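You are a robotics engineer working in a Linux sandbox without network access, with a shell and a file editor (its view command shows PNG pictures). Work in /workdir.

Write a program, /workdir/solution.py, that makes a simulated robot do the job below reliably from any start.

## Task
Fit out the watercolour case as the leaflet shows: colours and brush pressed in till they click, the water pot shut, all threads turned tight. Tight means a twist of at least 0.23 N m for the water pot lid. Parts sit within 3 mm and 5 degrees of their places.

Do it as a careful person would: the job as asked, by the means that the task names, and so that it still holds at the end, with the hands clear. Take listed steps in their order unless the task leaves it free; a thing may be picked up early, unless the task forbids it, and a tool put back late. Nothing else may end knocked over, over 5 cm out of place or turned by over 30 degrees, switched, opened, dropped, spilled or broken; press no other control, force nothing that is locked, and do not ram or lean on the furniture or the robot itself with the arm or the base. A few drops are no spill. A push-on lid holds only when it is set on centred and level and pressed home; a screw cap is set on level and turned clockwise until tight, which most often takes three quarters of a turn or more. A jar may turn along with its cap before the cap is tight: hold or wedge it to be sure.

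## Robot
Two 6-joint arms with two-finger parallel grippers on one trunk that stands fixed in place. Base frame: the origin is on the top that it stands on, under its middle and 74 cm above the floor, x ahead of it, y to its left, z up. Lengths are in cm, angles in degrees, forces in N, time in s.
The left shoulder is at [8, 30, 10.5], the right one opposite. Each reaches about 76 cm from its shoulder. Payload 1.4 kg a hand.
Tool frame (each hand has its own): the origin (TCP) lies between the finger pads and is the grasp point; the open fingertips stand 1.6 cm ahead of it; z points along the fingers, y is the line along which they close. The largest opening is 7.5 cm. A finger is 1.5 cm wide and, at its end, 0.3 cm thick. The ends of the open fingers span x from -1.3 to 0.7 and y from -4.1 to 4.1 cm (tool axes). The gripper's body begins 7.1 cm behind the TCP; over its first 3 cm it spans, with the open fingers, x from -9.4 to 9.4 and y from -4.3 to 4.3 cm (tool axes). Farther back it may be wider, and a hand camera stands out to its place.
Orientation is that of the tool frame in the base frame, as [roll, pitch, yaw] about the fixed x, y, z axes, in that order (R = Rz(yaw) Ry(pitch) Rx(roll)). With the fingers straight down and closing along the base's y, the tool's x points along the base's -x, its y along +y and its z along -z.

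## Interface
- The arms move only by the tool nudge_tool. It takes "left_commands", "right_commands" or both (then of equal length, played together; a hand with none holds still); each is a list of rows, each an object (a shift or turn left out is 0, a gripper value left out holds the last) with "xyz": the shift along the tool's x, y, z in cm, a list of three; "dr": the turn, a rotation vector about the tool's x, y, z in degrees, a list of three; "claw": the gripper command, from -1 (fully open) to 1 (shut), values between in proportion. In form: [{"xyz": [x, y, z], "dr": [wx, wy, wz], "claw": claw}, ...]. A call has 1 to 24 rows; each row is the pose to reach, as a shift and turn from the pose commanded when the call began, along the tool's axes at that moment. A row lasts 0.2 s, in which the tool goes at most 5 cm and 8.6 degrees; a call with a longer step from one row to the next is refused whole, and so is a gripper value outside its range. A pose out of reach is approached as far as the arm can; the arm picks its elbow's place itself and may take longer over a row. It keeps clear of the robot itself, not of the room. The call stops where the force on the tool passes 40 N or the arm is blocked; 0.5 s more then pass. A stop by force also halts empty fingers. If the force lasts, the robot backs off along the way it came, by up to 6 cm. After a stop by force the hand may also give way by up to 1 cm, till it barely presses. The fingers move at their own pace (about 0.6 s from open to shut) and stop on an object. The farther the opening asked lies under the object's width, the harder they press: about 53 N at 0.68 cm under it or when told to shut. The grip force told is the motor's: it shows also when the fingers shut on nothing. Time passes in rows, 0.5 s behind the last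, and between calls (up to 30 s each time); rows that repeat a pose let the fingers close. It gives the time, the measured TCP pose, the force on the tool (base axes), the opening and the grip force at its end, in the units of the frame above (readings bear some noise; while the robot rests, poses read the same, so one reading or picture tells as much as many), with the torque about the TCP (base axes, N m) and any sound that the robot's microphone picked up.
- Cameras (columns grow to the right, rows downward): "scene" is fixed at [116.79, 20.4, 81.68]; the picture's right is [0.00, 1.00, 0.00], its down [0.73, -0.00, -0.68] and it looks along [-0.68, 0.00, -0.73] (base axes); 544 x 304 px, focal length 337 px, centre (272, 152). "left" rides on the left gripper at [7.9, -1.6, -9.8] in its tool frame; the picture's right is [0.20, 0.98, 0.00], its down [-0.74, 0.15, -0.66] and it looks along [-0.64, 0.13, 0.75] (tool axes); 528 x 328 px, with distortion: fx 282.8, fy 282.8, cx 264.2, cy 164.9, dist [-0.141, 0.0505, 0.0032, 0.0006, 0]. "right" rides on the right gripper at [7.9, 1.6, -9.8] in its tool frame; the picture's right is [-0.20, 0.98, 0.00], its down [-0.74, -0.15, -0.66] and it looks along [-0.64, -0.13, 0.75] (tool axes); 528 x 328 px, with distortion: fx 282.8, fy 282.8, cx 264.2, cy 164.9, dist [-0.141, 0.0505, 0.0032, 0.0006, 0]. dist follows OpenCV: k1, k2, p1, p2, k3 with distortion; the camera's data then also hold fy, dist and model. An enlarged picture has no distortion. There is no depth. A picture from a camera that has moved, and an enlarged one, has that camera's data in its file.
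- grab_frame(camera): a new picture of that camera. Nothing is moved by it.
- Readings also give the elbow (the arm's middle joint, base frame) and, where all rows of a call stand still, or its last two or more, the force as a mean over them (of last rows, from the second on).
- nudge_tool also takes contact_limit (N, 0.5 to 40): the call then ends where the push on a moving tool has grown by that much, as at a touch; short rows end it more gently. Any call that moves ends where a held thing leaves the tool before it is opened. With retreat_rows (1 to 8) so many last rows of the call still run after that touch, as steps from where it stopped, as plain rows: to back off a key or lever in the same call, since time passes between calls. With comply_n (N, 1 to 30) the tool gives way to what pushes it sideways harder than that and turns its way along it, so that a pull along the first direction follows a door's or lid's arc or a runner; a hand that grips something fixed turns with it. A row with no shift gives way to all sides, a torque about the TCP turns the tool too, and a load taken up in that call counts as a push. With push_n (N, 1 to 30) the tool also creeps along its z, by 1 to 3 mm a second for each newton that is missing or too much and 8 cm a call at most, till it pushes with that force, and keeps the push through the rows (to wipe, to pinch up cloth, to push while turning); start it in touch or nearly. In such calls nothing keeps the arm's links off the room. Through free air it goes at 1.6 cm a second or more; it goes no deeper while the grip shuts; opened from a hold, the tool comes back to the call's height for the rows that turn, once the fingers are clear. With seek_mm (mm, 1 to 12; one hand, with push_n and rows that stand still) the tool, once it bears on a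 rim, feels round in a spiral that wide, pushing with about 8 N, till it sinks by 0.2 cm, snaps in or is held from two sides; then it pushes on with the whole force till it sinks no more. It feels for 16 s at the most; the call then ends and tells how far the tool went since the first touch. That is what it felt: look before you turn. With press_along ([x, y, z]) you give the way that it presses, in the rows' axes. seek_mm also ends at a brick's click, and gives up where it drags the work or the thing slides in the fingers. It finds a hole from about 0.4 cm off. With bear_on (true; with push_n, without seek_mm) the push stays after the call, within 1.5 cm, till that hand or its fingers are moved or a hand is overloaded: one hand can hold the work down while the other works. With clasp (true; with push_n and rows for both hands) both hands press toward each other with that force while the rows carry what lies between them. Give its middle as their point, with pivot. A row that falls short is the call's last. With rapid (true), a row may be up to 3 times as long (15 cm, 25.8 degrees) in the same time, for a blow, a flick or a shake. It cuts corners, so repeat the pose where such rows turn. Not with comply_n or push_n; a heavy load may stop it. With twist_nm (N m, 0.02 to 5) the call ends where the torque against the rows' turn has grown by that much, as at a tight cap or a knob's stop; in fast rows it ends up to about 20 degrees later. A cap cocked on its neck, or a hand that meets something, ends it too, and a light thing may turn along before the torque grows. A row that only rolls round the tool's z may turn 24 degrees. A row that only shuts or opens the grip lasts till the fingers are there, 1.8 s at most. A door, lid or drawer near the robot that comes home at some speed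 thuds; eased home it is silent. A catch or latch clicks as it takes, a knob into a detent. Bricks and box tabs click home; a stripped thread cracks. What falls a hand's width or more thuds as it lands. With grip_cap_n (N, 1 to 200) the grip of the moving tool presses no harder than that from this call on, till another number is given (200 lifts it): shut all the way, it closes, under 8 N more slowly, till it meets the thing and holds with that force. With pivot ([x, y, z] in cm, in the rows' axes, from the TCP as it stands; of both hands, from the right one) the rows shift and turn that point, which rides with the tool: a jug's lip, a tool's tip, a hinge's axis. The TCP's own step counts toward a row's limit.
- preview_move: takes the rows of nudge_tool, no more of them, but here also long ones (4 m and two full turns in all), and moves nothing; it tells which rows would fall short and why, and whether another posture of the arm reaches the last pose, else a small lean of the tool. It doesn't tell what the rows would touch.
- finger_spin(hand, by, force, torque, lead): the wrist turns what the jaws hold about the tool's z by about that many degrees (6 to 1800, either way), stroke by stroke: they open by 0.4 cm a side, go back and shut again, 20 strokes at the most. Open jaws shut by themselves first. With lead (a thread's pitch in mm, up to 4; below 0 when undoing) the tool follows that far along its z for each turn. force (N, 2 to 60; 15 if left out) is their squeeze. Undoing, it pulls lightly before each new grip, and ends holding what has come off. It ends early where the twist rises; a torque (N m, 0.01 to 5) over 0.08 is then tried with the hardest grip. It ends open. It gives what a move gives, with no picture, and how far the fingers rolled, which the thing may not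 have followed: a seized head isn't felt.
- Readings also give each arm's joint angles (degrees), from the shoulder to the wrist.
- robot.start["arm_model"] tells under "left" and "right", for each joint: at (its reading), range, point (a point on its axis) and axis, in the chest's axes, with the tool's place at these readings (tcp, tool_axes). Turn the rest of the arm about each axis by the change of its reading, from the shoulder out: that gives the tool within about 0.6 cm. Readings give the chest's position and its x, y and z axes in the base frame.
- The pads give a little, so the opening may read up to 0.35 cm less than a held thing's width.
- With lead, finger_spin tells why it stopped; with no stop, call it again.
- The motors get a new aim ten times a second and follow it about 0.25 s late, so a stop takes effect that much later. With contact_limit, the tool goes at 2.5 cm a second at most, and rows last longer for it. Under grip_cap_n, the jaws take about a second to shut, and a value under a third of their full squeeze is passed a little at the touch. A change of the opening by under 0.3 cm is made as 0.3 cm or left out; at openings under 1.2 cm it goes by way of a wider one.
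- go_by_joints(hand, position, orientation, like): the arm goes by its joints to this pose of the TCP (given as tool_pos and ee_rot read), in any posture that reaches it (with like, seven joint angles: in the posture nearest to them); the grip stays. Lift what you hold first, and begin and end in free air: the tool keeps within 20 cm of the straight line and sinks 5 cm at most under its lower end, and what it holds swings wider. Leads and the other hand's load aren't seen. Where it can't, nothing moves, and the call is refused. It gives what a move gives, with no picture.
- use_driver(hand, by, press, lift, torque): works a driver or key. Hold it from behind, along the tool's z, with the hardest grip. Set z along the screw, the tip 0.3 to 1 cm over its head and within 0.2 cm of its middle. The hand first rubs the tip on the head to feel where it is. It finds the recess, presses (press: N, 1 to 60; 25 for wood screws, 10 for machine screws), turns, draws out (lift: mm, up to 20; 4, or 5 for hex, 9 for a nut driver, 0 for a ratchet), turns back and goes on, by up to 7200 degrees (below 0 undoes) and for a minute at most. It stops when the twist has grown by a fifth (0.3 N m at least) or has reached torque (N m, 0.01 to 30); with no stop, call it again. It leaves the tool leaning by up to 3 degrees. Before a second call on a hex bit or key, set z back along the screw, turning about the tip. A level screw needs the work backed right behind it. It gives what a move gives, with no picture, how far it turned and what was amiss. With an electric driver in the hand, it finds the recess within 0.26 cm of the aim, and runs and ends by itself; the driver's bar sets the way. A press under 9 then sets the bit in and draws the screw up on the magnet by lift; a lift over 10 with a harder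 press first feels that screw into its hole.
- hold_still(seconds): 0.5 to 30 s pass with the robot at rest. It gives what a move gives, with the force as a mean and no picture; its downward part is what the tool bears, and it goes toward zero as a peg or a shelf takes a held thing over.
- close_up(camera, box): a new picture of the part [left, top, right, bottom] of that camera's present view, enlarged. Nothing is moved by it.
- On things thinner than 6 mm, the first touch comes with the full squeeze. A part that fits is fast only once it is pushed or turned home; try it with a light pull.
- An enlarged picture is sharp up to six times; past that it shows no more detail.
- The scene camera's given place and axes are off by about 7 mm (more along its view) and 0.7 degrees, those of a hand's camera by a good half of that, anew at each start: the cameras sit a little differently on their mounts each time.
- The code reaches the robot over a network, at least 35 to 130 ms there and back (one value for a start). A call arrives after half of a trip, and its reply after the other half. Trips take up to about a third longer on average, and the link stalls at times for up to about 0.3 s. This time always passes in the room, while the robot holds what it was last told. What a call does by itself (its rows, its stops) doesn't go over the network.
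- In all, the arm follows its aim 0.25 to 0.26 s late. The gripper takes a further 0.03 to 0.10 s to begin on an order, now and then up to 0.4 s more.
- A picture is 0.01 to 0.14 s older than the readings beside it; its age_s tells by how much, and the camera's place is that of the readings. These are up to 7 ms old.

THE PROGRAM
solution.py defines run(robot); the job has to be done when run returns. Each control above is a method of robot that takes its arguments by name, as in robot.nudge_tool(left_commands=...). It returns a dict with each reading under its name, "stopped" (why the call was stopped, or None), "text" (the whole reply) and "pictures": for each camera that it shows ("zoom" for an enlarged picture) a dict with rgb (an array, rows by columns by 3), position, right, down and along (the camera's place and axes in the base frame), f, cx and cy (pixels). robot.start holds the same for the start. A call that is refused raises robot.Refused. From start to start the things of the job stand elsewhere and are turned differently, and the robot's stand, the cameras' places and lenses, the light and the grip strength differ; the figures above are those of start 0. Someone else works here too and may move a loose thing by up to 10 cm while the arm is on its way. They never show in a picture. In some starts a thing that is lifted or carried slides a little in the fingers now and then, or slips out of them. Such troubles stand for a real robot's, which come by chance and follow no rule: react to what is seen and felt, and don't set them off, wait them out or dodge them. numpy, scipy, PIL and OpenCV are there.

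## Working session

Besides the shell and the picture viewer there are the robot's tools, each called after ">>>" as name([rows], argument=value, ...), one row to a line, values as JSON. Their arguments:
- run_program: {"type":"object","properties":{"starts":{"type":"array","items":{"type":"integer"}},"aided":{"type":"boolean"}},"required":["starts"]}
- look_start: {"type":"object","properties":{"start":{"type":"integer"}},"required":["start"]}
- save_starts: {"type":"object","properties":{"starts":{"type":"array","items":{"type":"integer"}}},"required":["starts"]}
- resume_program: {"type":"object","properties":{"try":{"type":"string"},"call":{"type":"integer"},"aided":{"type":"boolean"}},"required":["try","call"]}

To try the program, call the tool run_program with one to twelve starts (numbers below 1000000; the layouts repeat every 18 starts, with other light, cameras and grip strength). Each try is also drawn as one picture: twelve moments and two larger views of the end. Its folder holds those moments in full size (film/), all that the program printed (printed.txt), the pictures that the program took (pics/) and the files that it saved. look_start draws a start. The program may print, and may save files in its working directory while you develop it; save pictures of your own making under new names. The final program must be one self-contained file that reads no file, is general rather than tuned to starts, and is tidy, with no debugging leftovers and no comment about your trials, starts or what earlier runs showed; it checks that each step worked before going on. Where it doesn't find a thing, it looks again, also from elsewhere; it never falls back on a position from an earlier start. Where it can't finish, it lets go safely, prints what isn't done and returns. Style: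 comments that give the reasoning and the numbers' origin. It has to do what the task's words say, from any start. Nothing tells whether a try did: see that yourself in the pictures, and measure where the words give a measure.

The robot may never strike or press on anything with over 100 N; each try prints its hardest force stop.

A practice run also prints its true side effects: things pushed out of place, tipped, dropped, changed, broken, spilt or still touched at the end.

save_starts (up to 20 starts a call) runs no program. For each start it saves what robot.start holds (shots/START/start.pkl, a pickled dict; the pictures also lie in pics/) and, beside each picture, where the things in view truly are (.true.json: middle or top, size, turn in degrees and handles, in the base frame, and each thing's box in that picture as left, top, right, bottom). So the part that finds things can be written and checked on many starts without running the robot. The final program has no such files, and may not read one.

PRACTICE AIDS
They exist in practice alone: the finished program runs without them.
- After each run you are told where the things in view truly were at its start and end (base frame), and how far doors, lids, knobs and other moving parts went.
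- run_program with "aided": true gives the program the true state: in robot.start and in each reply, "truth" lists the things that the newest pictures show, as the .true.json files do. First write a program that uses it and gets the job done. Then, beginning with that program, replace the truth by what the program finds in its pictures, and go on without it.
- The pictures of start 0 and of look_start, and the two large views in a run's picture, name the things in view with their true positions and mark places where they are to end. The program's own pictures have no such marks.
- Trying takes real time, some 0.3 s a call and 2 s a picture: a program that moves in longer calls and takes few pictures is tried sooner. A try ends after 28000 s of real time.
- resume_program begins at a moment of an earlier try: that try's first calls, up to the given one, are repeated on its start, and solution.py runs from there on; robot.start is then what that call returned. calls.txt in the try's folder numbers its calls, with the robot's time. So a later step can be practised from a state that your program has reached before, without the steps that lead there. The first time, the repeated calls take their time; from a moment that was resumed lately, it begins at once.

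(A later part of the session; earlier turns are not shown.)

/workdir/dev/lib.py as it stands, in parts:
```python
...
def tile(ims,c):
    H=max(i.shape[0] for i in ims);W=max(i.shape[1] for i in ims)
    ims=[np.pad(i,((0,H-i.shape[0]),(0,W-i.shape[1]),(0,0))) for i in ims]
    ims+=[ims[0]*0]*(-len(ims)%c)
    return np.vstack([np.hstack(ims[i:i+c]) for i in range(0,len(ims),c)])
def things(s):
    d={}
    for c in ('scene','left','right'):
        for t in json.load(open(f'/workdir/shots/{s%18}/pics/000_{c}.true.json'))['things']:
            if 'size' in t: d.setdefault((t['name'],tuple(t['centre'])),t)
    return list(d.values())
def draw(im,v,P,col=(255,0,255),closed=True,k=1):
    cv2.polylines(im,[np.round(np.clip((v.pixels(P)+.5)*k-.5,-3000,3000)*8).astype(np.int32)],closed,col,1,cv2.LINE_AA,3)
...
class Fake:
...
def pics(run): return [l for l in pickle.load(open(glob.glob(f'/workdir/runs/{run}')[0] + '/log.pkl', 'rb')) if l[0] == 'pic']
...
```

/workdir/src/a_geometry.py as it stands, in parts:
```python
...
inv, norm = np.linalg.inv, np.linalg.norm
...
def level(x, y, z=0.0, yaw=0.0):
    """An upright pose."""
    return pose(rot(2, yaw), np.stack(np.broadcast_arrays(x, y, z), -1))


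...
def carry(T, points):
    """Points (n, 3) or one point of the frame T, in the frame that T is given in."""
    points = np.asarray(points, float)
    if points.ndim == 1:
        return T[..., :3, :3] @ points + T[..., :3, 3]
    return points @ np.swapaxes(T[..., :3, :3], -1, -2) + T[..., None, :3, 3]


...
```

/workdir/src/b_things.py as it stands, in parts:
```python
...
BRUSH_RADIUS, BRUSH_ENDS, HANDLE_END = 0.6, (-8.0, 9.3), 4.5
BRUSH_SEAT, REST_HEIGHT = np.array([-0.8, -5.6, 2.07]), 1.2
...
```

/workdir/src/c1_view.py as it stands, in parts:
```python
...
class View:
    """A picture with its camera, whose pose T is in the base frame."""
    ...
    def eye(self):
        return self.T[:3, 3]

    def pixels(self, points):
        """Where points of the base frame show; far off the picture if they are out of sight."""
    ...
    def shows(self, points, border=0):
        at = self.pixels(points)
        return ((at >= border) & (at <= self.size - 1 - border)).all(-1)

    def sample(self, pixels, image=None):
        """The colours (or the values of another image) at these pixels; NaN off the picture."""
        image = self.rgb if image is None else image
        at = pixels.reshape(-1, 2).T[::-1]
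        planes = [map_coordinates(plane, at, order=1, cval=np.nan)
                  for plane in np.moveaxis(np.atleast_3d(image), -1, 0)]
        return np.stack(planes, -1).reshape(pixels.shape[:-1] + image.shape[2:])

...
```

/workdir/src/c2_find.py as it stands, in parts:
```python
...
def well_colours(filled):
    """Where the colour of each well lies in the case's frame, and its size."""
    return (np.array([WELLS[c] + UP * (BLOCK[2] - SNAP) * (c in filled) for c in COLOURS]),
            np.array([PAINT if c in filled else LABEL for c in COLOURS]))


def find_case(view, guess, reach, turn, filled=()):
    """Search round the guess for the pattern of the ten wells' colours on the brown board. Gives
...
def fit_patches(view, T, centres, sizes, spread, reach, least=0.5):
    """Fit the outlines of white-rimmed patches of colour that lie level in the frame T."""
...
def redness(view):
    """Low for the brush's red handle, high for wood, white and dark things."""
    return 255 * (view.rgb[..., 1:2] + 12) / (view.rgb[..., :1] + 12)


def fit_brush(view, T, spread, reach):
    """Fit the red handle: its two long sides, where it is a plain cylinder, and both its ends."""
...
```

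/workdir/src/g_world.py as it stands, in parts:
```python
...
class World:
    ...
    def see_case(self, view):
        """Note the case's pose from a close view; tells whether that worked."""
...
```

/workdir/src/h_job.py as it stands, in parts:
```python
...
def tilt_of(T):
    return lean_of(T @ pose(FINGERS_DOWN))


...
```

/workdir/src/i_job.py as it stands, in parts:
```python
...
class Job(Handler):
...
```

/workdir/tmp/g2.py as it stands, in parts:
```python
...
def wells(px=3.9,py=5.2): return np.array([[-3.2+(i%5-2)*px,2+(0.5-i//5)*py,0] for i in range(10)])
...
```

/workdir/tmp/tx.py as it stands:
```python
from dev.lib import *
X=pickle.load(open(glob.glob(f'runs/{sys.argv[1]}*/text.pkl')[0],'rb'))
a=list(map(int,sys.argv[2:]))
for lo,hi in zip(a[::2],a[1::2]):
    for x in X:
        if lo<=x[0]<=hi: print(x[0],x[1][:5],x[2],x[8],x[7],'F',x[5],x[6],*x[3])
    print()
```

>>> run_program(starts=[84,59,62,65], aided=true)

```text
start 84: the program ran to its end; ended at 1574 s after 1209 calls; force stops 0; side effects: none; picture: runs/045_start84/film.png
truly, at the start (base frame, cm): watercolour case middle [49.1, 33.9, 1.5], turned 70.0 degrees; water pot middle [56.2, 57.6, 2.2], turned 36.0 degrees; watercolour block middle [35.4, 16.2, 0.8], turned 56.0 degrees; watercolour block middle [20.7, 11.4, 0.8], turned 53.0 degrees; watercolour block middle [70.4, 50.8, 0.8], turned 31.0 degrees; watercolour block middle [80.2, 47.3, 0.8], turned 78.0 degrees; watercolour block middle [40.6, 12.9, 0.8], turned 20.0 degrees; watercolour block middle [31.5, 22.7, 0.8], turned 57.0 degrees; watercolour block middle [70.8, 41.1, 0.8], turned 43.0 degrees; watercolour block middle [30.1, 1.1, 0.8], turned -6.0 degrees; water pot lid middle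 [66.5, 56.9, 0.7], turned -145.0 degrees; travel brush middle [40.8, 51.4, 1.8], turned 57.0 degrees; brush rest middle [40.4, 50.9, 0.9], turned 57.0 degrees; watercolour leaflet middle [29.4, 66.7, 13.3], turned 49.0 degrees
truly, at the end (base frame, cm): watercolour case middle [49.0, 33.9, 1.5], turned 70.0 degrees; water pot middle [50.1, 44.2, 3.8], turned 150.0 degrees; watercolour block middle [41.1, 25.2, 1.9], turned -110.0 degrees; watercolour block middle [42.5, 28.9, 1.9], turned 69.0 degrees; watercolour block middle [43.8, 32.5, 1.9], turned -110.0 degrees; watercolour block middle [45.2, 36.2, 1.9], turned 70.0 degrees; watercolour block middle [46.6, 39.9, 1.9], turned 70.0 degrees; watercolour block middle [46.0, 23.4, 1.9], turned 69.0 degrees; watercolour block middle [47.4, 27.1, 1.9], turned 70.0 degrees; watercolour block middle [48.7, 30.7, 1.9], turned 70.0 degrees; watercolour block middle [50.1, 34.4, 1.9], turned 70.0 degrees; watercolour block middle [51.4, 38.0, 1.9], turned 70.0 degrees; water pot lid middle [50.1, 44.2, 5.9], turned 34.0 degrees; travel brush middle [54.1, 31.4, 2.6], turned 70.0 degrees; brush rest middle [40.4, 50.9, 0.9], turned 57.0 degrees; watercolour leaflet middle [29.4, 66.7, 13.3], turned 49.0 degrees
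truly, parts that move: etching press drive gear turns from 0 (shut) to 360 (open) degrees: 0 at the start, 0 to 0 on the way, 0 at the end

== 0 0 survey . 35 search purple == 55 57 purple . 55 pick r21 t10 == 89 93 pink . 89 drag pink [70. 51.] t48 [-12.  -2.] . 98 pick r56 t30 . 101 search pink . 103 pick r61 t40 . 115 set_down pink  . slid 118 pink [-0.32 -0.02 -0.23  0.    0.    0.  ]
 . 122 pick r28 t5 == 159 182 red . 159 pick r16 t5 . 162 pick r10 t20 . 165 pick r9 t25 == 189 216 orange . 189 pick r24 t5 == 213 243 yellow . 213 pick r32 t0 == 240 280 black . 240 pick r38 t15 == 268 311 brown . 268 drag brown [71. 41.] t42 [-9. -8.] . 276 pick r55 t30 . 279 pick r58 t35 == 317 374 green . 317 pick r27 t10 == 358 416 teal . 358 pick r39 t10 == 384 445 blue . 384 drag blue [80. 47.] t72 [-1. -3.] . 391 drag blue [79. 45.] t69 [-8. -9.] . 404 drag blue [71. 36.] t48 [-11.  -5.] . 408 pick r67 t50 . 420 set_down blue . 428 pick r28 t5 == 450 547 brush . 450 pick r40 t25 . 495 press_on_top   STOP 504 607.1 stopped in row 2 (left hand): the arm was blocked (hand on something outside); the commanded pose is now the measured one
click_in: the brush doesn't click
 . 508 pick r48 t25 . 512 search brush . 544 search brushclick_in: the brush is nowhere to be seen
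 . 605 search brushclick_in: the brush is nowhere to be seen
 . 668 search brushclick_in: the brush is nowhere to be seen
 == 726 892 brush . 726 search brushclick_in: the brush is nowhere to be seen
 . 786 search brushclick_in: the brush is nowhere to be seen
 . 844 search brush . 879 search brushclick_in: the brush is nowhere to be seen
 . 936 search brush . 971 search brushclick_in: the brush is nowhere to be seen

== 1035 1272 ready_other_hand . 1065 look_at_case 
== 1068 1349 shut_pot . 1068 pick r58 t35 . 1079 set_down pot . 1086 drag lid [67. 57.] t48 [-11.  -5.] . 1094 pick r54 t25 . 1097 search lid . 1099 pick r62 t40 . 1111 set_down lid . 1119 pick r31 t0  . slid 1129 lid [ 0.05 -0.02 -0.01  0.    5.    0.  ]
 . 1162 tighten   . slid 1165 shut pot [-0.34 -0.02  0.01  0.    0.    0.  ]
 0.06 0.12 0.25 0.28 0.40
== 1177 1534 seat_pot . 1177 set_down shut pot . 1185 pick r31 t20 0.84,-0.02,-0.04,-0.21
== 1208 1571 clear_offNot in place: brush
calls 1209 cpu 88

start 59: the program ran to its end; ended at 1018 s after 736 calls; force stops 0; side effects: none; picture: runs/045_start59/film.png
truly, at the start (base frame, cm): watercolour case middle [48.5, 29.7, 1.5], turned 40.0 degrees; water pot middle [58.8, 47.7, 2.2], turned 28.0 degrees; watercolour block middle [51.0, 12.9, 0.8], turned 36.0 degrees; watercolour block middle [18.1, 7.3, 0.8], turned 45.0 degrees; watercolour block middle [20.7, 11.7, 0.8], turned 61.0 degrees; watercolour block middle [71.9, 38.3, 0.8], turned 57.0 degrees; watercolour block middle [25.3, 15.3, 0.8], turned 31.0 degrees; watercolour block middle [74.6, 44.7, 0.8], turned 67.0 degrees; watercolour block middle [46.8, 7.1, 0.8], turned 46.0 degrees; watercolour block middle [37.6, 11.0, 0.8], turned 32.0 degrees;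 watercolour block middle [62.9, 21.7, 0.8], turned 51.0 degrees; watercolour block middle [40.8, 3.4, 0.8], turned 66.0 degrees; water pot lid middle [65.6, 40.7, 0.7], turned -142.0 degrees; travel brush middle [40.4, 38.6, 1.8], turned 37.0 degrees; brush rest middle [39.8, 38.2, 0.9], turned 37.0 degrees; watercolour leaflet middle [30.6, 54.8, 13.3], turned 35.0 degrees
truly, at the end (base frame, cm): watercolour case middle [48.5, 29.8, 1.5], turned 40.0 degrees; water pot middle [54.7, 38.2, 3.8], turned -77.0 degrees; watercolour block middle [37.3, 26.2, 1.9], turned 41.0 degrees; watercolour block middle [40.3, 28.7, 1.9], turned -140.0 degrees; watercolour block middle [43.3, 31.2, 1.9], turned -141.0 degrees; watercolour block middle [46.3, 33.7, 1.9], turned 40.0 degrees; watercolour block middle [49.3, 36.2, 1.9], turned 40.0 degrees; watercolour block middle [40.7, 22.2, 1.9], turned 40.0 degrees; watercolour block middle [43.7, 24.7, 1.9], turned 40.0 degrees; watercolour block middle [46.7, 27.2, 1.9], turned 39.0 degrees; watercolour block middle [49.7, 29.7, 1.9], turned 39.0 degrees; watercolour block middle [52.7, 32.2, 1.9], turned 40.0 degrees; water pot lid middle [54.7, 38.2, 5.9], turned -84.0 degrees; travel brush middle [52.0, 25.4, 2.7], turned 40.0 degrees; watercolour leaflet middle [30.6, 54.8, 13.3], turned 35.0 degrees; brush rest middle [39.8, 38.2, 0.9], turned 37.0 degrees

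== 0 0 survey == 35 44 purple . 35 pick r24 t15 == 63 82 pink . 63 drag pink [71. 39.] t48 [ -6. -10.] . 72 drag pink [66. 29.] t36 [-7. -4.] . 75 pick r62 t50 . 89 set_down pink  . slid 93 pink [-0.   -0.1  -0.28  0.    8.    0.  ]
 . 100 pick r28 t10 == 129 165 red . 129 pick r24 t5 == 155 199 orange . 155 pick r26 t5 == 178 230 yellow . 178 pick r49 t20 . 212 press_on_top click_in: the yellow doesn't click
 . 226 pick r32 t5 == 251 311 black . 251 pick r44 t20 == 283 346 brown . 283 pick r58 t40 . 294 set_down brown . 301 pick r37 t15 == 329 406 green . 329 pick r37 t10 == 359 436 teal . 359 pick r47 t15 . 362 pick r49 t20  . slid 375 teal [ 0.3  0.   0.   0.  -0.   0. ]
 == 387 468 blue . 387 drag blue [74. 45.] t60 [-4.  1.] . 392 search blue . 395 drag blue [75. 45.] t57 [ -6. -11.] . 400 search blue . 403 drag blue [75. 45.] t60 [ -6. -11.] . 408 drag blue [76. 45.] t63 [-5. -6.] . 421 drag blue [71. 39.] t57 [ -6. -10.] . 425 drag blue [72. 39.] t51 [ -6. -10.] . 434 drag blue [65. 29.] t48 [-9. -8.] . 438 drag blue [68. 29.] t51 [-9. -8.] . 447 pick r53 t25 . 450 pick r54 t30  . slid 464 blue [ 0.38  0.04 -0.01  0.   -0.    0.  ]
 . 479 press_on_top click_in: the blue doesn't click
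 . 494 pick r36 t5 . 498 pick r35 t5 == 524 668 brush . 524 pick r35 t20
== 555 698 ready_other_hand . 579 look_at_case 
== 581 748 shut_pot . 581 pick r56 t35 . 590 set_down pot . 597 drag lid [66. 41.] t42 [-9.  8.] . 607 pick r54 t30 . 610 pick r55 t30 . 618 set_down lid . 626 pick r31 t0 . 679 tighten  0.07 0.19 0.25 0.32 0.36
== 695 956 seat_pot . 695 set_down shut pot . 702 pick r25 t25 . 714 look_at_case  0.66,-0.29,-0.01,-0.06
== 734 1011 clear_offAll parts are in place.
calls 736 cpu 51

start 62: the program ran to its end; ended at 762 s after 567 calls; force stops 0; side effects: none; picture: runs/045_start62/film.png
truly, at the start (base frame, cm): watercolour case middle [47.9, 31.9, 1.5], turned 35.0 degrees; water pot middle [56.3, 54.5, 2.2], turned 58.0 degrees; watercolour block middle [36.8, 14.4, 0.8], turned 3.0 degrees; watercolour block middle [14.9, 17.3, 0.8], turned 23.0 degrees; watercolour block middle [66.2, 52.6, 0.8], turned 82.0 degrees; watercolour block middle [21.1, 20.9, 0.8], turned 47.0 degrees; watercolour block middle [73.3, 39.1, 0.8], turned 61.0 degrees; watercolour block middle [42.5, 8.4, 0.8], turned 58.0 degrees; watercolour block middle [65.6, 45.9, 0.8], turned 12.0 degrees; watercolour block middle [29.1, 12.4, 0.8], turned 6.0 degrees; water pot lid middle [57.3, 63.8, 0.7], turned -150.0 degrees; travel brush middle [36.0, 50.4, 1.8], turned 60.0 degrees; brush rest middle [35.7, 49.8, 0.9], turned 60.0 degrees; watercolour leaflet middle [28.5, 65.7, 13.3], turned 44.0 degrees
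truly, at the end (base frame, cm): watercolour case middle [47.9, 31.9, 1.5], turned 35.0 degrees; water pot middle [54.6, 39.8, 3.8], turned 159.0 degrees; watercolour block middle [36.4, 29.3, 1.9], turned 34.0 degrees; watercolour block middle [39.6, 31.5, 1.9], turned 35.0 degrees; watercolour block middle [42.8, 33.8, 1.9], turned 35.0 degrees; watercolour block middle [46.0, 36.0, 1.9], turned 35.0 degrees; watercolour block middle [49.2, 38.2, 1.9], turned -145.0 degrees; watercolour block middle [39.4, 25.0, 1.9], turned 35.0 degrees; watercolour block middle [42.6, 27.3, 1.9], turned 35.0 degrees; watercolour block middle [45.8, 29.5, 1.9], turned 34.0 degrees; watercolour block middle [49.0, 31.7, 1.9], turned 35.0 degrees; watercolour block middle [52.2, 34.0, 1.9], turned 35.0 degrees; water pot lid middle [54.6, 39.8, 5.9], turned 97.0 degrees; travel brush middle [50.9, 27.3, 2.7], turned 35.0 degrees; brush rest middle [35.7, 49.8, 0.9], turned 60.0 degrees; watercolour leaflet middle [28.5, 65.7, 13.3], turned 44.0 degrees
truly, parts that move: etching press drive gear turns from 0 (shut) to 360 (open) degrees: 0 at the start, 0 to 0 on the way, 0 at the end

== 0 0 survey == 41 43 purple . 41 pick r18 t10 == 65 76 pink . 65 pick r64 t50click_in: a place is out of the arm's reach
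 . 68 drag pink [66. 53.] t48 [-11.  -4.] . 78 pick r52 t25 . 81 pick r55 t30 == 104 132 red . 104 pick r21 t5 == 126 157 orange . 126 pick r16 t0 == 159 191 yellow . 159 pick r35 t5 . 181 press_on_top  == 189 222 black . 189 pick r29 t15 == 217 253 brown . 217 drag brown [66. 46.] t36 [-12.   3.] . 228 pick r52 t25 . 231 pick r55 t30 == 253 300 green . 253 pick r23 t10 == 277 326 teal . 277 pick r43 t10 == 306 355 blue . 306 drag blue [73. 39.] t51 [-11.   4.] . 319 pick r58 t45 . 321 drag blue [68. 42.] t42 [-10.   6.] . 328 pick r54 t30 . 333 pick r56 t35 == 367 444 brush . 367 pick r36 t15
== 396 473 ready_other_hand . 420 look_at_case 
== 422 525 shut_pot . 422 pick r56 t35 . 434 set_down pot . 441 pick r62 t40 . 454 set_down lid . 462 pick r31 t0 . 517 tighten  0.11 0.17 0.23 0.30 0.39
== 533 717 seat_pot . 533 set_down shut pot . 540 pick r25 t25 . 550 look_at_case  0.89,0.06,-0.09,-0.13
== 566 758 clear_offAll parts are in place.
calls 567 cpu 44

start 65: the program ran to its end; ended at 781 s after 622 calls; force stops 0; side effects: none; picture: runs/045_start65/film.png
truly, at the start (base frame, cm): watercolour case middle [43.0, -34.1, 1.5], turned -41.0 degrees; water pot middle [62.8, -44.4, 2.2], turned -38.0 degrees; watercolour block middle [26.0, -26.5, 0.8], turned -85.0 degrees; watercolour block middle [23.2, -5.6, 0.8], turned -24.0 degrees; watercolour block middle [40.6, -14.2, 0.8], turned -12.0 degrees; watercolour block middle [57.0, -53.2, 0.8], turned -23.0 degrees; watercolour block middle [24.3, -19.5, 0.8], turned -69.0 degrees; watercolour block middle [63.7, -62.2, 0.8], turned -7.0 degrees; watercolour block middle [21.2, -15.0, 0.8], turned -62.0 degrees; watercolour block middle [31.5, -17.3, 0.8], turned -86.0 degrees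; watercolour block middle [56.0, -46.0, 0.8], turned -46.0 degrees; watercolour block middle [13.8, -10.7, 0.8], turned -24.0 degrees; water pot lid middle [71.3, -42.5, 0.7], turned 140.0 degrees; travel brush middle [56.8, -30.6, 1.8], turned -55.0 degrees; etching press drive gear middle [44.0, 36.9, 7.0], turned to 0.0 degrees (shut 0.0, open 360.0); etching press roller middle [59.1, 52.0, 16.3], turned to 0.0 degrees (shut 0.0, open 360.0)
truly, at the end (base frame, cm): watercolour case middle [42.8, -34.0, 1.5], turned -41.0 degrees; water pot middle [52.2, -38.7, 3.8], turned -9.0 degrees; watercolour block middle [37.4, -23.6, 1.9], turned -40.0 degrees; watercolour block middle [40.4, -26.1, 1.9], turned -40.0 degrees; watercolour block middle [43.3, -28.7, 1.9], turned -41.0 degrees; watercolour block middle [46.3, -31.2, 1.9], turned -41.0 degrees; watercolour block middle [49.2, -33.8, 1.9], turned -41.0 degrees; watercolour block middle [34.0, -27.5, 1.9], turned -41.0 degrees; watercolour block middle [37.0, -30.1, 1.9], turned -41.0 degrees; watercolour block middle [39.9, -32.6, 1.9], turned 139.0 degrees; watercolour block middle [42.9, -35.2, 1.9], turned -41.0 degrees; watercolour block middle [45.9, -37.7, 1.9], turned -41.0 degrees; water pot lid middle [52.2, -38.7, 5.9], turned 3.0 degrees; travel brush middle [39.1, -38.2, 2.7], turned -41.0 degrees; etching press drive gear middle [44.0, 36.9, 7.0], turned to 0.0 degrees (shut 0.0, open 360.0); brush rest middle [56.5, -30.0, 0.9], turned -55.0 degrees
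truly, parts that move: etching press drive gear turns from 0 (shut) to 360 (open) degrees: 0 at the start, 0 to 0 on the way, 0 at the end; etching press roller turns from 0 (shut) to 360 (open) degrees: 0 at the start, 0 to 0 on the way, 0 at the end

== 0 0 survey == 36 42 purple . 36 pick r21 t10 == 70 83 pink . 70 pick r56 t30 == 96 112 red . 96 pick r38 t15 == 129 145 orange . 129 pick r30 t5 == 160 177 yellow . 160 pick r20 t0 . 190 press_on_top  == 199 216 black . 199 pick r21 t5 . 225 press_on_top  == 234 255 brown . 234 pick r53 t25 == 259 282 green . 259 pick r29 t0 == 282 311 teal . 282 pick r21 t5 == 306 337 blue . 306 drag blue [ 64. -62.] t48 [-11.   6.] . 318 pick r54 t25 . 321 pick r57 t30 == 349 393 brush . 349 pick r51 t20 . 378 press_on_top click_in: the brush doesn't click
 . 392 pick r34 t5 . 416 press_on_top click_in: the brush doesn't click
 . 428 pick r34 t5
== 452 508 ready_other_hand . 476 look_at_case 
== 478 553 shut_pot . 478 pick r59 t35 . 489 set_down pot . 496 drag lid [ 71. -42.] t48 [-12.   0.] . 506 pick r55 t25 . 509 search lid . 511 pick r62 t40 . 522 set_down lid . 530 pick r31 t0 . 567 tighten  0.04 0.23 0.30 0.39
== 583 733 seat_pot . 583 set_down shut pot . 590 pick r25 t15 . 601 look_at_case  0.84,0.14,0.10,-0.25
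== 621 777 clear_offAll parts are in place.
calls 622 cpu 41
```

```bash
cd /workdir; ./py tmp/tx.py 045_start84 468 512 | cut -c1-150; ./py tmp/tx.py 045_start65 362 390 402 452| cut -c1-150
```

```text
468 nudge 568.9 follow [53.78 30.79  6.36] F [8.1, -0.1, 2.0] 1.04
469 nudge 569.9 follow [54.08 30.78  5.04] F [4.6, 0.3, 2.2] 1.04
470 nudge 570.9 follow [54.08 30.79  5.25] F [1.9, 0.4, -3.0] 1.04
471 nudge 571.9 follow [53.69 30.75  4.63] F [-9.4, 0.6, -2.6] 1.04
472 nudge 573.0 follow [54.14 30.69  5.47] F [0.6, -0.3, -2.5] 1.04
473 nudge 574.0 follow [54.01 30.68  5.23] F [-9.3, 1.7, -1.9] 1.04
474 grab_ None _logged [54.01 30.68  5.23] F None None
475 nudge 575.2 follow [53.83 30.52  5.03] F [-10.6, 1.5, -2.3] 1.04
476 nudge 576.3 follow [53.71 30.53  4.88] F [10.1, -0.4, 1.7] 1.04
477 nudge 577.3 follow [54.33 30.63  5.57] F [3.1, -0.6, -1.6] 1.04
478 nudge 578.3 follow [53.82 30.64  5.24] F [9.6, -0.9, 1.3] 1.04
479 nudge 579.4 follow [54.3  30.54  5.44] F [-10.1, 0.6, -2.0] 1.04
480 nudge 580.4 follow [54.3  30.55  5.52] F [8.7, -1.3, 0.5] 1.04
481 grab_ None _logged [54.31 30.54  5.52] F None None
482 nudge 581.6 follow [53.67 30.56  5.3 ] F [6.1, -0.2, -0.2] 1.04
483 nudge 582.7 follow [53.64 30.55  5.25] F [-1.6, 0.7, 0.4] 1.04
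484 nudge 583.7 follow [53.79 30.45  5.24] F [6.5, -0.4, 0.3] 1.04
485 nudge 584.7 follow [53.94 30.45  5.22] F [-3.1, 0.1, -1.7] 1.04
486 grab_ None _logged [53.94 30.45  5.22] F None None
487 nudge 586.2 follow [53.8  30.43  4.01] F [-2.1, -0.7, 3.1] 1.04
488 nudge 587.9 bear [53.68 30.43  3.71] F [-1.6, -1.4, 6.5] 1.04
489 nudge 588.9 bear [53.63 30.42  3.44] F [-0.6, -0.4, 12.6] 1.04
490 nudge 590.0 bear [53.54 30.44  3.36] F [3.3, -0.9, 18.6] 1.04
491 nudge 591.0 bear [53.49 30.4   3.25] F [-2.3, -0.1, 21.3] 1.04
492 nudge 592.0 bear [53.34 30.41  3.03] F [3.1, 0.1, 27.9] 1.04
493 nudge 593.2 relax [53.68 30.46  3.53] F [1.6, -0.3, 3.5] 1.04
494 nudge 594.3 set_opening [53.68 30.43  3.52] F [-1.7, 0.2, 0.7] 1.85
495 nudge 595.7 follow [53.7  30.45  7.24] F [-10.5, 0.6, -2.0] 1.85
496 nudge 598.7 follow [54.   30.93  8.93] F [1.4, -0.9, -2.8] 0.0
497 previ None hover [54.   30.93  8.93] F None None
498 nudge 600.3 follow [53.72 30.97  5.45] F [10.9, -0.8, 2.2] 0.0
499 nudge 601.7 follow [53.71 31.04  4.94] F [10.0, 0.8, 1.4] 0.0
500 nudge 602.9 bear [53.66 31.06  4.7 ] F [-3.1, 0.9, 8.1] 0.0
501 nudge 604.0 bear [53.64 31.03  4.52] F [1.4, -0.4, 18.8] 0.0
502 nudge 605.0 bear [53.42 31.05  4.29] F [-3.3, 0.5, 24.3] 0.0
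503 nudge 606.0 bear [53.33 31.06  3.77] F [5.0, 0.3, 29.6] 0.0
504 nudge 607.1 bear [53.63 31.09  4.67] F [-0.2, -1.1, 6.1] 0.0
505 go_by 608.0 command [53.66 31.1   4.8 ] F [0.2, -0.4, 3.1] 0.0
506 nudge 608.8 relax [53.7  31.1   4.83] F [-2.0, 0.5, -0.1] 0.0
507 nudge 610.2 follow [53.62 31.1   8.76] F [-11.2, -0.4, -3.8] 0.0
508 hold_ 611.4 attempt [53.49 31.09  8.74] F [-11.0, 0.0, -3.3] 0.0
509 go_by 612.2 command [53.47 31.09  8.77] F [-1.2, -1.0, 0.0] 0.0
510 nudge 615.2 follow [53.49 30.59  8.07] F [7.8, -0.2, 0.6] 2.81
511 previ None hover [53.49 30.59  8.07] F None None
512 grab_ None _logged [53.49 30.59  8.07] F None None

362 nudge 409.1 follow [ 38.26 -37.63   5.02] F [-3.5, 2.3, -1.4] 1.04
363 nudge 410.0 follow [ 38.39 -37.49   5.14] F [2.4, -0.7, -2.7] 1.04
364 nudge 411.1 follow [ 38.27 -37.48   5.19] F [2.7, -0.4, -2.0] 1.04
365 grab_ None _logged [ 38.27 -37.49   5.19] F None None
366 nudge 412.2 follow [ 38.44 -37.54   5.25] F [3.8, 0.3, -0.1] 1.04
367 nudge 413.2 follow [ 38.43 -37.55   5.25] F [1.8, -0.1, -2.2] 1.04
368 nudge 414.2 follow [ 38.41 -37.54   5.22] F [0.7, -0.1, -0.5] 1.04
369 grab_ None _logged [ 38.41 -37.54   5.22] F None None
370 nudge 415.5 follow [ 38.43 -37.57   4.1 ] F [-1.2, 0.1, 2.4] 1.04
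371 nudge 417.1 bear [ 38.31 -37.51   3.72] F [-2.3, -0.5, 5.1] 1.04
372 nudge 418.0 bear [ 38.27 -37.48   3.58] F [0.6, -0.3, 12.8] 1.04
373 nudge 419.0 bear [ 38.18 -37.46   3.48] F [-1.1, -0.1, 15.4] 1.04
374 nudge 419.9 bear [ 38.08 -37.47   3.33] F [0.7, 0.9, 21.5] 1.04
375 nudge 420.9 bear [ 37.84 -37.41   2.89] F [-1.4, 0.2, 23.8] 1.04
376 nudge 421.9 relax [ 38.28 -37.54   3.53] F [1.0, 0.5, 6.5] 1.04
377 nudge 422.8 set_opening [ 38.29 -37.53   3.54] F [0.0, -0.5, 1.9] 1.85
378 nudge 424.2 follow [ 38.24 -37.52   7.62] F [1.1, 0.5, -3.1] 1.85
379 nudge 429.4 follow [ 38.71 -37.62   8.81] F [-6.3, -0.5, -0.9] 0.0
380 previ None hover [ 38.71 -37.62   8.81] F None None
381 nudge 430.8 follow [ 38.98 -37.71   5.73] F [-0.1, 0.7, 1.8] 0.0
382 nudge 431.8 follow [ 38.79 -37.7    5.39] F [-0.3, 1.1, 2.0] 0.0
383 nudge 432.8 follow [ 38.61 -37.7    5.42] F [-0.3, 0.2, -1.6] 0.0
384 nudge 433.9 follow [ 38.67 -37.71   4.86] F [-1.2, 1.1, 6.5] 0.0
385 nudge 434.9 bear [ 38.67 -37.63   4.81] F [0.4, -0.9, 8.9] 0.0
386 nudge 435.9 bear [ 38.59 -37.6    4.7 ] F [1.9, -1.1, 16.8] 0.0
387 nudge 436.9 bear [ 38.34 -37.54   4.48] F [-0.6, -0.6, 21.6] 0.0
388 nudge 437.8 bear [ 38.3  -37.51   4.2 ] F [2.1, -0.5, 26.5] 0.0
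389 nudge 438.8 bear [ 38.34 -37.49   3.99] F [2.5, 0.3, 33.5] 0.0
390 nudge 439.8 relax [ 38.69 -37.61   4.74] F [0.6, 0.1, 7.8] 0.0

402 previ None hover [ 38.52 -37.77   7.75] F None None
403 grab_ None _logged [ 38.52 -37.77   7.75] F None None
404 nudge 454.9 follow [ 38.48 -37.78   6.35] F [-1.2, 0.1, 2.4] 1.04
405 nudge 456.0 follow [ 38.76 -37.77   4.99] F [0.7, 0.1, 1.7] 1.04
406 nudge 457.0 follow [ 38.62 -37.75   4.98] F [2.2, -0.4, 0.7] 1.04
407 grab_ None _logged [ 38.62 -37.75   4.98] F None None
408 nudge 458.4 follow [ 38.74 -38.01   3.69] F [-0.7, 1.3, 2.1] 1.04
409 nudge 460.0 bear [ 38.72 -38.01   3.57] F [-2.4, 0.1, 7.0] 1.04
410 nudge 460.9 bear [ 38.72 -38.02   3.53] F [1.0, 0.3, 12.3] 1.04
411 nudge 461.9 bear [ 38.71 -38.01   3.45] F [-1.8, 1.0, 17.4] 1.04
412 nudge 462.9 bear [ 38.7  -38.02   3.38] F [-1.1, 0.9, 22.4] 1.04
413 nudge 463.8 bear [ 38.61 -38.01   3.07] F [-1.6, 1.2, 25.3] 1.06
414 nudge 464.8 relax [ 38.77 -38.05   3.28] F [-0.8, 0.5, 2.8] 1.04
415 nudge 465.7 set_opening [ 38.76 -38.04   3.3 ] F [-0.5, 0.5, 0.0] 1.85
416 nudge 467.1 follow [ 38.54 -37.96   7.31] F [0.9, 0.3, -3.1] 1.85
417 nudge 472.1 follow [ 38.76 -37.85   8.87] F [3.7, -1.4, 0.0] 0.0
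418 previ None hover [ 38.76 -37.85   8.87] F None None
419 nudge 473.3 follow [ 38.65 -37.73   5.31] F [0.0, -0.1, 2.4] 0.0
420 nudge 474.5 follow [ 38.65 -37.72   4.88] F [0.0, 0.3, 6.8] 0.0
421 nudge 475.5 bear [ 38.59 -37.65   4.8 ] F [1.1, -0.4, 9.9] 0.0
422 nudge 476.5 bear [ 38.57 -37.62   4.67] F [-1.0, -0.5, 16.5] 0.0
423 nudge 477.4 bear [ 38.48 -37.61   4.59] F [-1.0, 0.8, 20.0] 0.0
424 nudge 478.4 bear [ 38.22 -37.6    4.1 ] F [-2.1, 1.1, 24.0] 0.0
425 nudge 479.4 bear [ 38.31 -37.59   4.  ] F [-0.6, 1.2, 33.0] 0.0
426 nudge 480.3 relax [ 38.64 -37.7    4.74] F [-3.5, 0.3, 4.1] 0.0
427 nudge 481.7 follow [ 38.88 -37.74   8.75] F [1.2, -0.5, -2.7] 0.0
428 hold_ 482.8 attempt [ 38.84 -37.73   8.77] F [0.2, 0.0, -2.4] 0.0
429 go_by 483.6 command [ 38.83 -37.72   8.74] F [0.3, -0.6, -0.6] 0.0
430 nudge 488.5 follow [ 38.52 -37.84   7.72] F [-5.4, 1.2, -0.6] 2.81
431 previ None hover [ 38.52 -37.84   7.72] F None None
432 grab_ None _logged [ 38.52 -37.84   7.72] F None None
433 nudge 490.0 follow [ 38.73 -37.86   4.95] F [-0.2, 0.1, 2.5] 2.81
434 nudge 491.0 follow [ 38.82 -37.89   4.01] F [-0.9, 0.2, 2.9] 2.81
435 nudge 492.0 follow [ 38.82 -37.9    3.94] F [-0.6, 0.3, 2.1] 2.81
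436 nudge 492.9 set_opening [ 38.8  -37.89   3.89] F [0.2, -0.3, 3.1] 1.04
437 nudge 494.3 follow [ 38.88 -37.88   7.99] F [0.1, -0.8, -2.5] 1.04
438 nudge 495.3 follow [ 38.57 -37.77   7.9 ] F [5.2, -1.7, 1.0] 1.04
439 previ None hover [ 38.56 -37.77   7.9 ] F None None
440 grab_ None _logged [ 38.56 -37.77   7.9 ] F None None
441 nudge 496.6 follow [ 38.59 -37.78   6.3 ] F [-1.2, 2.1, 2.1] 1.04
442 nudge 497.6 follow [ 38.8  -37.81   5.26] F [-0.1, -1.1, 2.1] 1.04
443 nudge 498.6 follow [ 38.66 -37.78   5.18] F [4.3, -1.2, -0.7] 1.04
444 nudge 499.5 follow [ 38.64 -37.79   5.17] F [2.3, -0.4, -2.3] 1.04
445 nudge 500.5 follow [ 38.65 -37.79   5.25] F [0.7, -0.5, -3.2] 1.04
446 grab_ None _logged [ 38.64 -37.79   5.23] F None None
447 nudge 502.0 follow [ 38.68 -37.84   4.15] F [0.2, 0.3, 2.7] 1.04
448 nudge 503.6 bear [ 38.69 -37.85   3.9 ] F [-3.4, 1.5, 5.6] 1.04
449 nudge 504.6 bear [ 38.67 -37.84   3.77] F [-0.5, 0.7, 12.1] 1.04 heard: snap
450 nudge 505.4 relax [ 38.7  -37.83   3.83] F [0.6, 0.2, 4.1] 1.04
451 nudge 506.7 set_opening [ 38.69 -37.83   3.85] F [3.8, -0.6, 0.8] 1.85
452 nudge 508.1 follow [ 38.55 -37.78   7.94] F [0.0, -0.8, -2.2] 1.85
```

```bash
cd /workdir && cat tmp/tr.py tmp/show.py; ./py tmp/tr.py 045_start84 brush case | cut -c1-200 | head -40;  ./py tmp/tr.py 045_start65 brush case | cut -c1-200 | head -40
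```

```text
from dev.lib import *
# changes of the true places over a run
P=pics(sys.argv[1]); keys=sys.argv[2:]
last={}
for p in P:
    for t in p[10] or []:
        if any(k==t['name'].split()[-1] for k in keys):
            now=(*t['centre'],t.get('yaw'),t.get('tilt'))
            if t['name'] not in last or np.abs(np.array(now[:3])-last[t['name']][:3]).max()>0.25: print('%.0f'%p[9],p[4],p[8],t['name'],now); last[t['name']]=now
from dev.lib import *
# usage: show.py run tag [first last]   (run like 027_start41)
L=[l for l in pickle.load(open(glob.glob(f'runs/{sys.argv[1]}*/log.pkl')[0],'rb')) if l[0]=='pic' and sys.argv[2] in l[4]]
a,b=(int(x) for x in sys.argv[3:5]) if len(sys.argv)>3 else (0,12)
ims=[]
for k,l in enumerate(L[a:b]):
    im=l[1]['rgb'].copy(); cv2.putText(im,'%d t%.0f'%(a+k,l[9]),(4,16),0,0.6,(255,0,0),2); ims.append(im)
print(len(L));wr(tile(ims,3))
11 survey None watercolour case (49.1, 33.9, 1.5, 70.0, 0)
11 survey None travel brush (40.8, 51.4, 1.8, 57.0, 0)
566 brush brush travel brush (54.3, 31.2, 6.6, 69.0, 0)
574 brush brush travel brush (54.3, 31.8, 4.2, 70.0, 1)
580 brush brush travel brush (54.7, 31.6, 4.5, 70.0, 2)
585 brush brush travel brush (54.3, 31.5, 4.2, 70.0, 2)
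615 brush None travel brush (54.1, 31.4, 2.6, 70.0, 0)
11 survey None watercolour case (43.0, -34.1, 1.5, -41.0, 0)
11 survey None travel brush (56.8, -30.6, 1.8, -55.0, 0)
406 brush brush travel brush (38.9, -38.2, 6.8, -41.0, 0)
411 brush brush travel brush (38.7, -37.9, 4.1, -41.0, 1)
448 brush None travel brush (38.8, -37.9, 2.6, -40.0, 0)
454 brush brush travel brush (39.1, -38.3, 6.8, -41.0, 0)
457 brush brush travel brush (39.1, -38.2, 3.9, -41.0, 1)
488 brush None travel brush (39.3, -38.4, 2.6, -42.0, 0)
495 brush brush travel brush (39.0, -38.3, 6.6, -41.0, 0)
500 brush brush travel brush (39.1, -38.2, 3.9, -41.0, 1)
515 ready_other_hand None travel brush (39.1, -38.2, 2.7, -41.0, 0)
```

```bash
cd /workdir && cat > tmp/q18.py <<'E'
from dev.lib import *
import os
def tr(p,n):
    t=[t for t in p[10] or [] if t['name']==n]
    return t and t[0]
for d in sorted(glob.glob('runs/04*')):
    if not os.path.exists(d+'/log.pkl'): continue
    P=pics(d[5:]); case=None; out=[]
    for i,p in enumerate(P):
        c=tr(p,'watercolour case')
        if c: case=level(*c['centre'][:2],0,c['yaw'])
        b=tr(p,'travel brush')
        if p[8]!='brush' or not b or p[4]!='brush': continue
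        w=Job(Fake(0)); w.things=dict(p[5]); w.seated=set(p[7]); v=View(p[1])
        before=carry(inv(w.things['case']),(p[2]@p[6])[:3,3])[0]+.8
        ok=w.see_case(v)
        fit=fit_brush(v,p[2]@p[6],(0.7,0.05,0.1,0,3,0.7),30)
        good=fit.share > 0.3 and fit.agree[-5:].sum() >= 2
        e=carry(inv(w.things['case']),(fit.T if good else p[2]@p[6])[:3,3])[0]+.8
        t=carry(inv(case),b['centre'])[0]+.05
        out.append('[z%.0f %+.2f>%+.2f s%+.2f%s%s]'%(b['centre'][2],before-t,e-t,(inv(p[2]@p[6])@fit.T)[0,3],'' if good else ' nofit','' if ok else ' nocase'))
    if out: print(d[5:],'t%.0f'%tilt_of(inv([p for p in P if p[8]=='brush'][-1][6])),*out)
E
./py tmp/q18.py
```

```text
040_start9 t20 [z7 +0.44>+0.17 s+0.03 nofit] [z4 -0.05>+0.15 s+0.02 nofit] [z4 +0.21>+0.21 s+0.04 nofit]
041_start54 t14 [z7 +0.17>+0.10 s+0.10] [z4 +0.07>+0.02 s-0.14]
042_start56 t9 [z7 +0.35>+0.26 s-0.02] [z4 -0.01>+0.13 s-0.03]
042_start61 t5 [z7 +0.10>+0.15 s+0.03] [z4 +0.17>+0.18 s-0.01]
044_start58 t4 [z6 +0.29>+0.13 s-0.14] [z4 +0.24>+0.09 s-0.02] [z4 -0.00>+0.12 s-0.00 nofit] [z4 +0.01>+0.07 s-0.01 nofit]
044_start64 t1 [z7 +0.22>+0.09 s-0.01] [z4 -0.01>+0.03 s-0.03] [z4 +0.09>+0.06 s-0.04]
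044_start66 t23 [z7 +0.63>+0.32 s-0.10] [z4 +0.11>+0.27 s-0.05] [z4 +0.27>+0.18 s-0.02]
044_start69 t25 [z6 +0.52>+0.35 s+0.02 nofit] [z4 +0.32>+0.33 s+0.02 nofit] [z4 +0.27>+0.30 s+0.02 nofit]
045_start59 t20 [z7 +0.42>+0.21 s+0.05 nofit] [z4 +0.04>+0.19 s+0.09 nofit] [z4 +0.22>+0.14 s+0.05 nofit] [z4 +0.26>+0.23 s+0.05 nofit]
045_start62 t15 [z7 +0.42>+0.26 s+0.09 nofit] [z4 +0.15>+0.29 s+0.05 nofit] [z4 +0.27>+0.22 s+0.06 nofit] [z4 +0.24>+0.31 s+0.05 nofit]
045_start65 t4 [z7 +0.24>+0.40 s+0.15] [z4 +0.47>+0.44 s-0.08 nofit] [z4 +0.38>+0.38 s+0.05 nofit] [z7 +0.05>-0.02 s-0.08] [z4 +0.08>+0.03 s+0.01] [z7 -0.05>-0.05 s-0.08] [z4 -0.01>-0.04 s+0.01]
045_start84 t22 [z7 +0.44>+0.37 s+0.12] [z4 +0.12>+0.32 s-0.01] [z4 +0.34>+0.39 s+0.03] [z4 +0.37>+0.36 s-0.01]
```

```bash
cd /workdir && cat > tmp/q19.py <<'E'
from dev.lib import *
ims=[]
for run,js in (('045_start84',(2,4)),('045_start65',(2,3)),('044_start69',(2,)),('044_start64',(2,))):
    P=[p for p in pics(run) if p[4]=='brush'][1:]
    for j in js:
        p=P[j]; v=View(p[1]); K=1.5; im=cv2.resize(v.rgb,None,fx=K,fy=K,interpolation=cv2.INTER_CUBIC)
        T=p[2]@p[6] if p[8] else p[5]['brush']
        for x in (BRUSH_ENDS[0],-3.5,0,3.5,HANDLE_END,BRUSH_ENDS[1]):
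            a=np.radians(np.arange(0,360,20)); draw(im,v,carry(T,np.c_[0*a+x,.6*np.cos(a),.6+.6*np.sin(a)]),(0,255,0),True,K)
        ims.append(im)
wr(tile(ims,2))
E
./py tmp/q19.py
```

```text
(no output)
```

View /workdir/tmp/a.png

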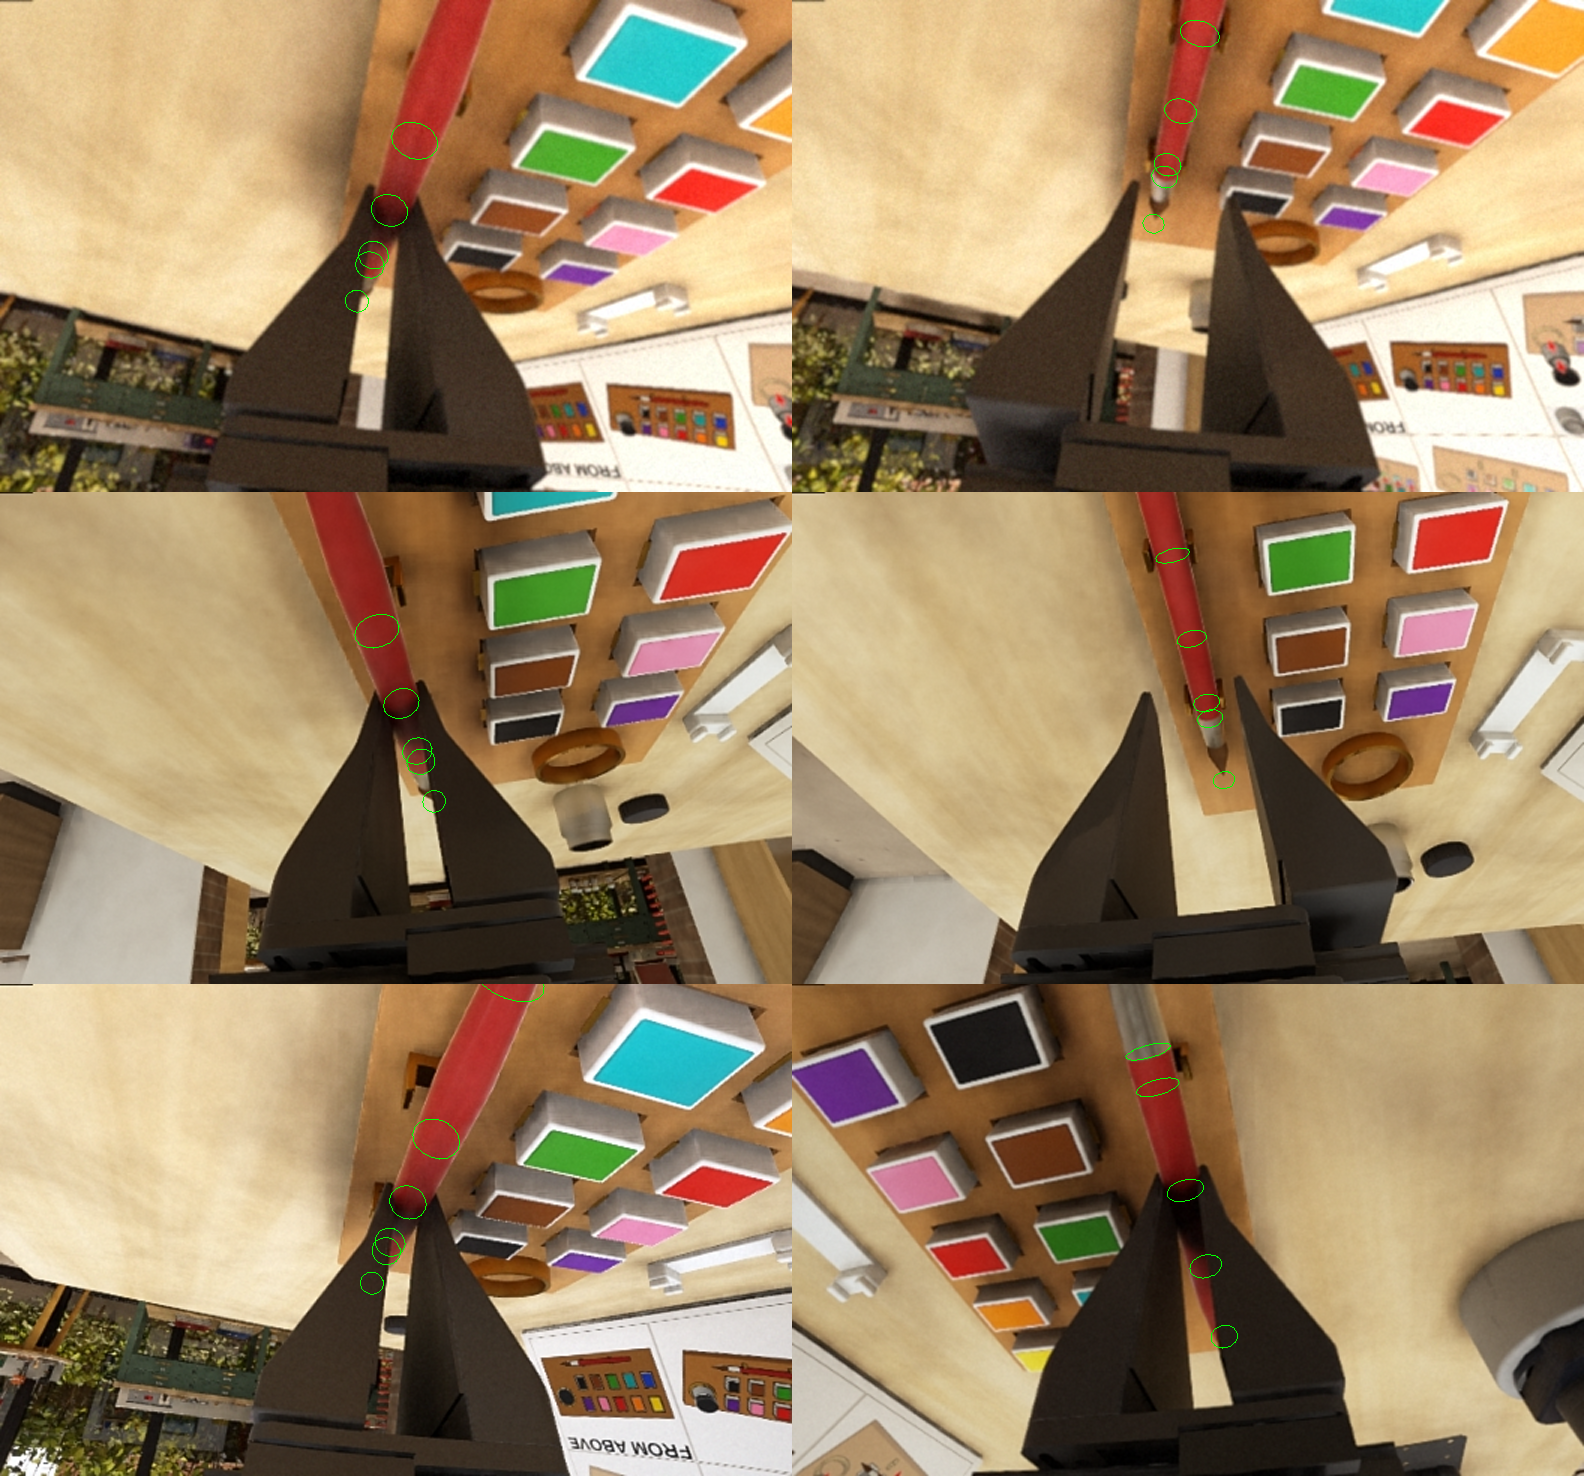

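```bash
cd /workdir && cat > tmp/q20.py <<'E'
from dev.lib import *
import os
rows=[]
for d in sorted(glob.glob('runs/04*')):
    if not os.path.exists(d+'/log.pkl'): continue
    for p in pics(d[5:]):
        if not p[7] or 'brush' not in p[7]: continue
        v=View(p[1]); wells,sizes=well_colours(p[7])
        case,score=find_case(v,p[5]['case'],6,10,p[7]); shown=v.shows(carry(case,wells),8)
        if score<5 or shown.sum()<6: continue
        f=fit_patches(v,case,wells[shown],sizes[shown],(1,1,1,3,3,3),9)
        if f.share<0.65: continue
        T=f.T@level(*BRUSH_SEAT); eye=carry(inv(T),v.eye); R=redness(v)[...,0]
        out=[]
        for x0,s in ((HANDLE_END,1),(BRUSH_ENDS[0],-1)):
            e=eye-[x0,0,.6]; side=np.cross([1,0,0],e); side/=norm(side); front=np.cross(side,[1,0,0])
            r=.6 if s>0 else .45*(-1 if eye[0]<x0 else 1)
            xs=np.arange(-1.2,1.2,.02); P=carry(T,np.c_[x0+s*xs,0*xs,0*xs+.6]+r*front)
            if not v.shows(P,2).all(): out.append(np.nan); continue
            y=v.sample(v.pixels(P),R); a=np.median(y[:15]); 
            k=np.argmax(y>a+55)
            out.append(s*xs[k] if a<110 and k else np.nan)
        e=eye-[HANDLE_END,0,.6]
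        rows.append((np.degrees(np.arcsin(e[0]/norm(e))),norm(e),*out))
rows=np.array(rows); rows=rows[np.argsort(rows[:,0])]
for part in np.array_split(rows,12): print('%.0f..%.0f'%(part[0,0],part[-1,0]),'d%.0f'%part[:,1].mean(),np.nanmedian(part[:,2:],0),np.nanstd(part[:,2:],0),(~np.isnan(part[:,2:])).sum(0))
E
./py tmp/q20.py 2>&1 | grep -v Warn
```

```text
  for part in np.array_split(rows,12): print('%.0f..%.0f'%(part[0,0],part[-1,0]),'d%.0f'%part[:,1].mean(),np.nanmedian(part[:,2:],0),np.nanstd(part[:,2:],0),(~np.isnan(part[:,2:])).sum(0))
  var = nanvar(a, axis=axis, dtype=dtype, out=out, ddof=ddof,
-65..-62 d34 [-0.18  0.01] [0.06 0.03] [3 4]
-62..-61 d38 [-0.14 -0.01] [0.01 0.03] [4 2]
-60..-60 d38 [-0.16  0.04] [0.05 0.04] [3 2]
-56..-52 d31 [-0.08  0.02] [0.   0.01] [2 3]
-51..-48 d31 [-0.09  0.02] [0.03 0.  ] [2 2]
-48..-46 d34 [-0.1   0.06] [0.04 0.03] [4 3]
-45..-43 d32 [-0.06  0.06] [0.05 0.02] [4 2]
-42..-38 d26 [-0.01  0.02] [0.01 0.13] [2 3]
-38..-36 d25 [nan -0.] [ nan 0.02] [0 3]
-36..-33 d27 [-0.04   nan] [ 0. nan] [1 0]
-30..-23 d26 [-0.02 -0.  ] [0.   0.02] [1 2]
-14..2 d24 [nan 0.1] [ nan 0.04] [0 2]
```

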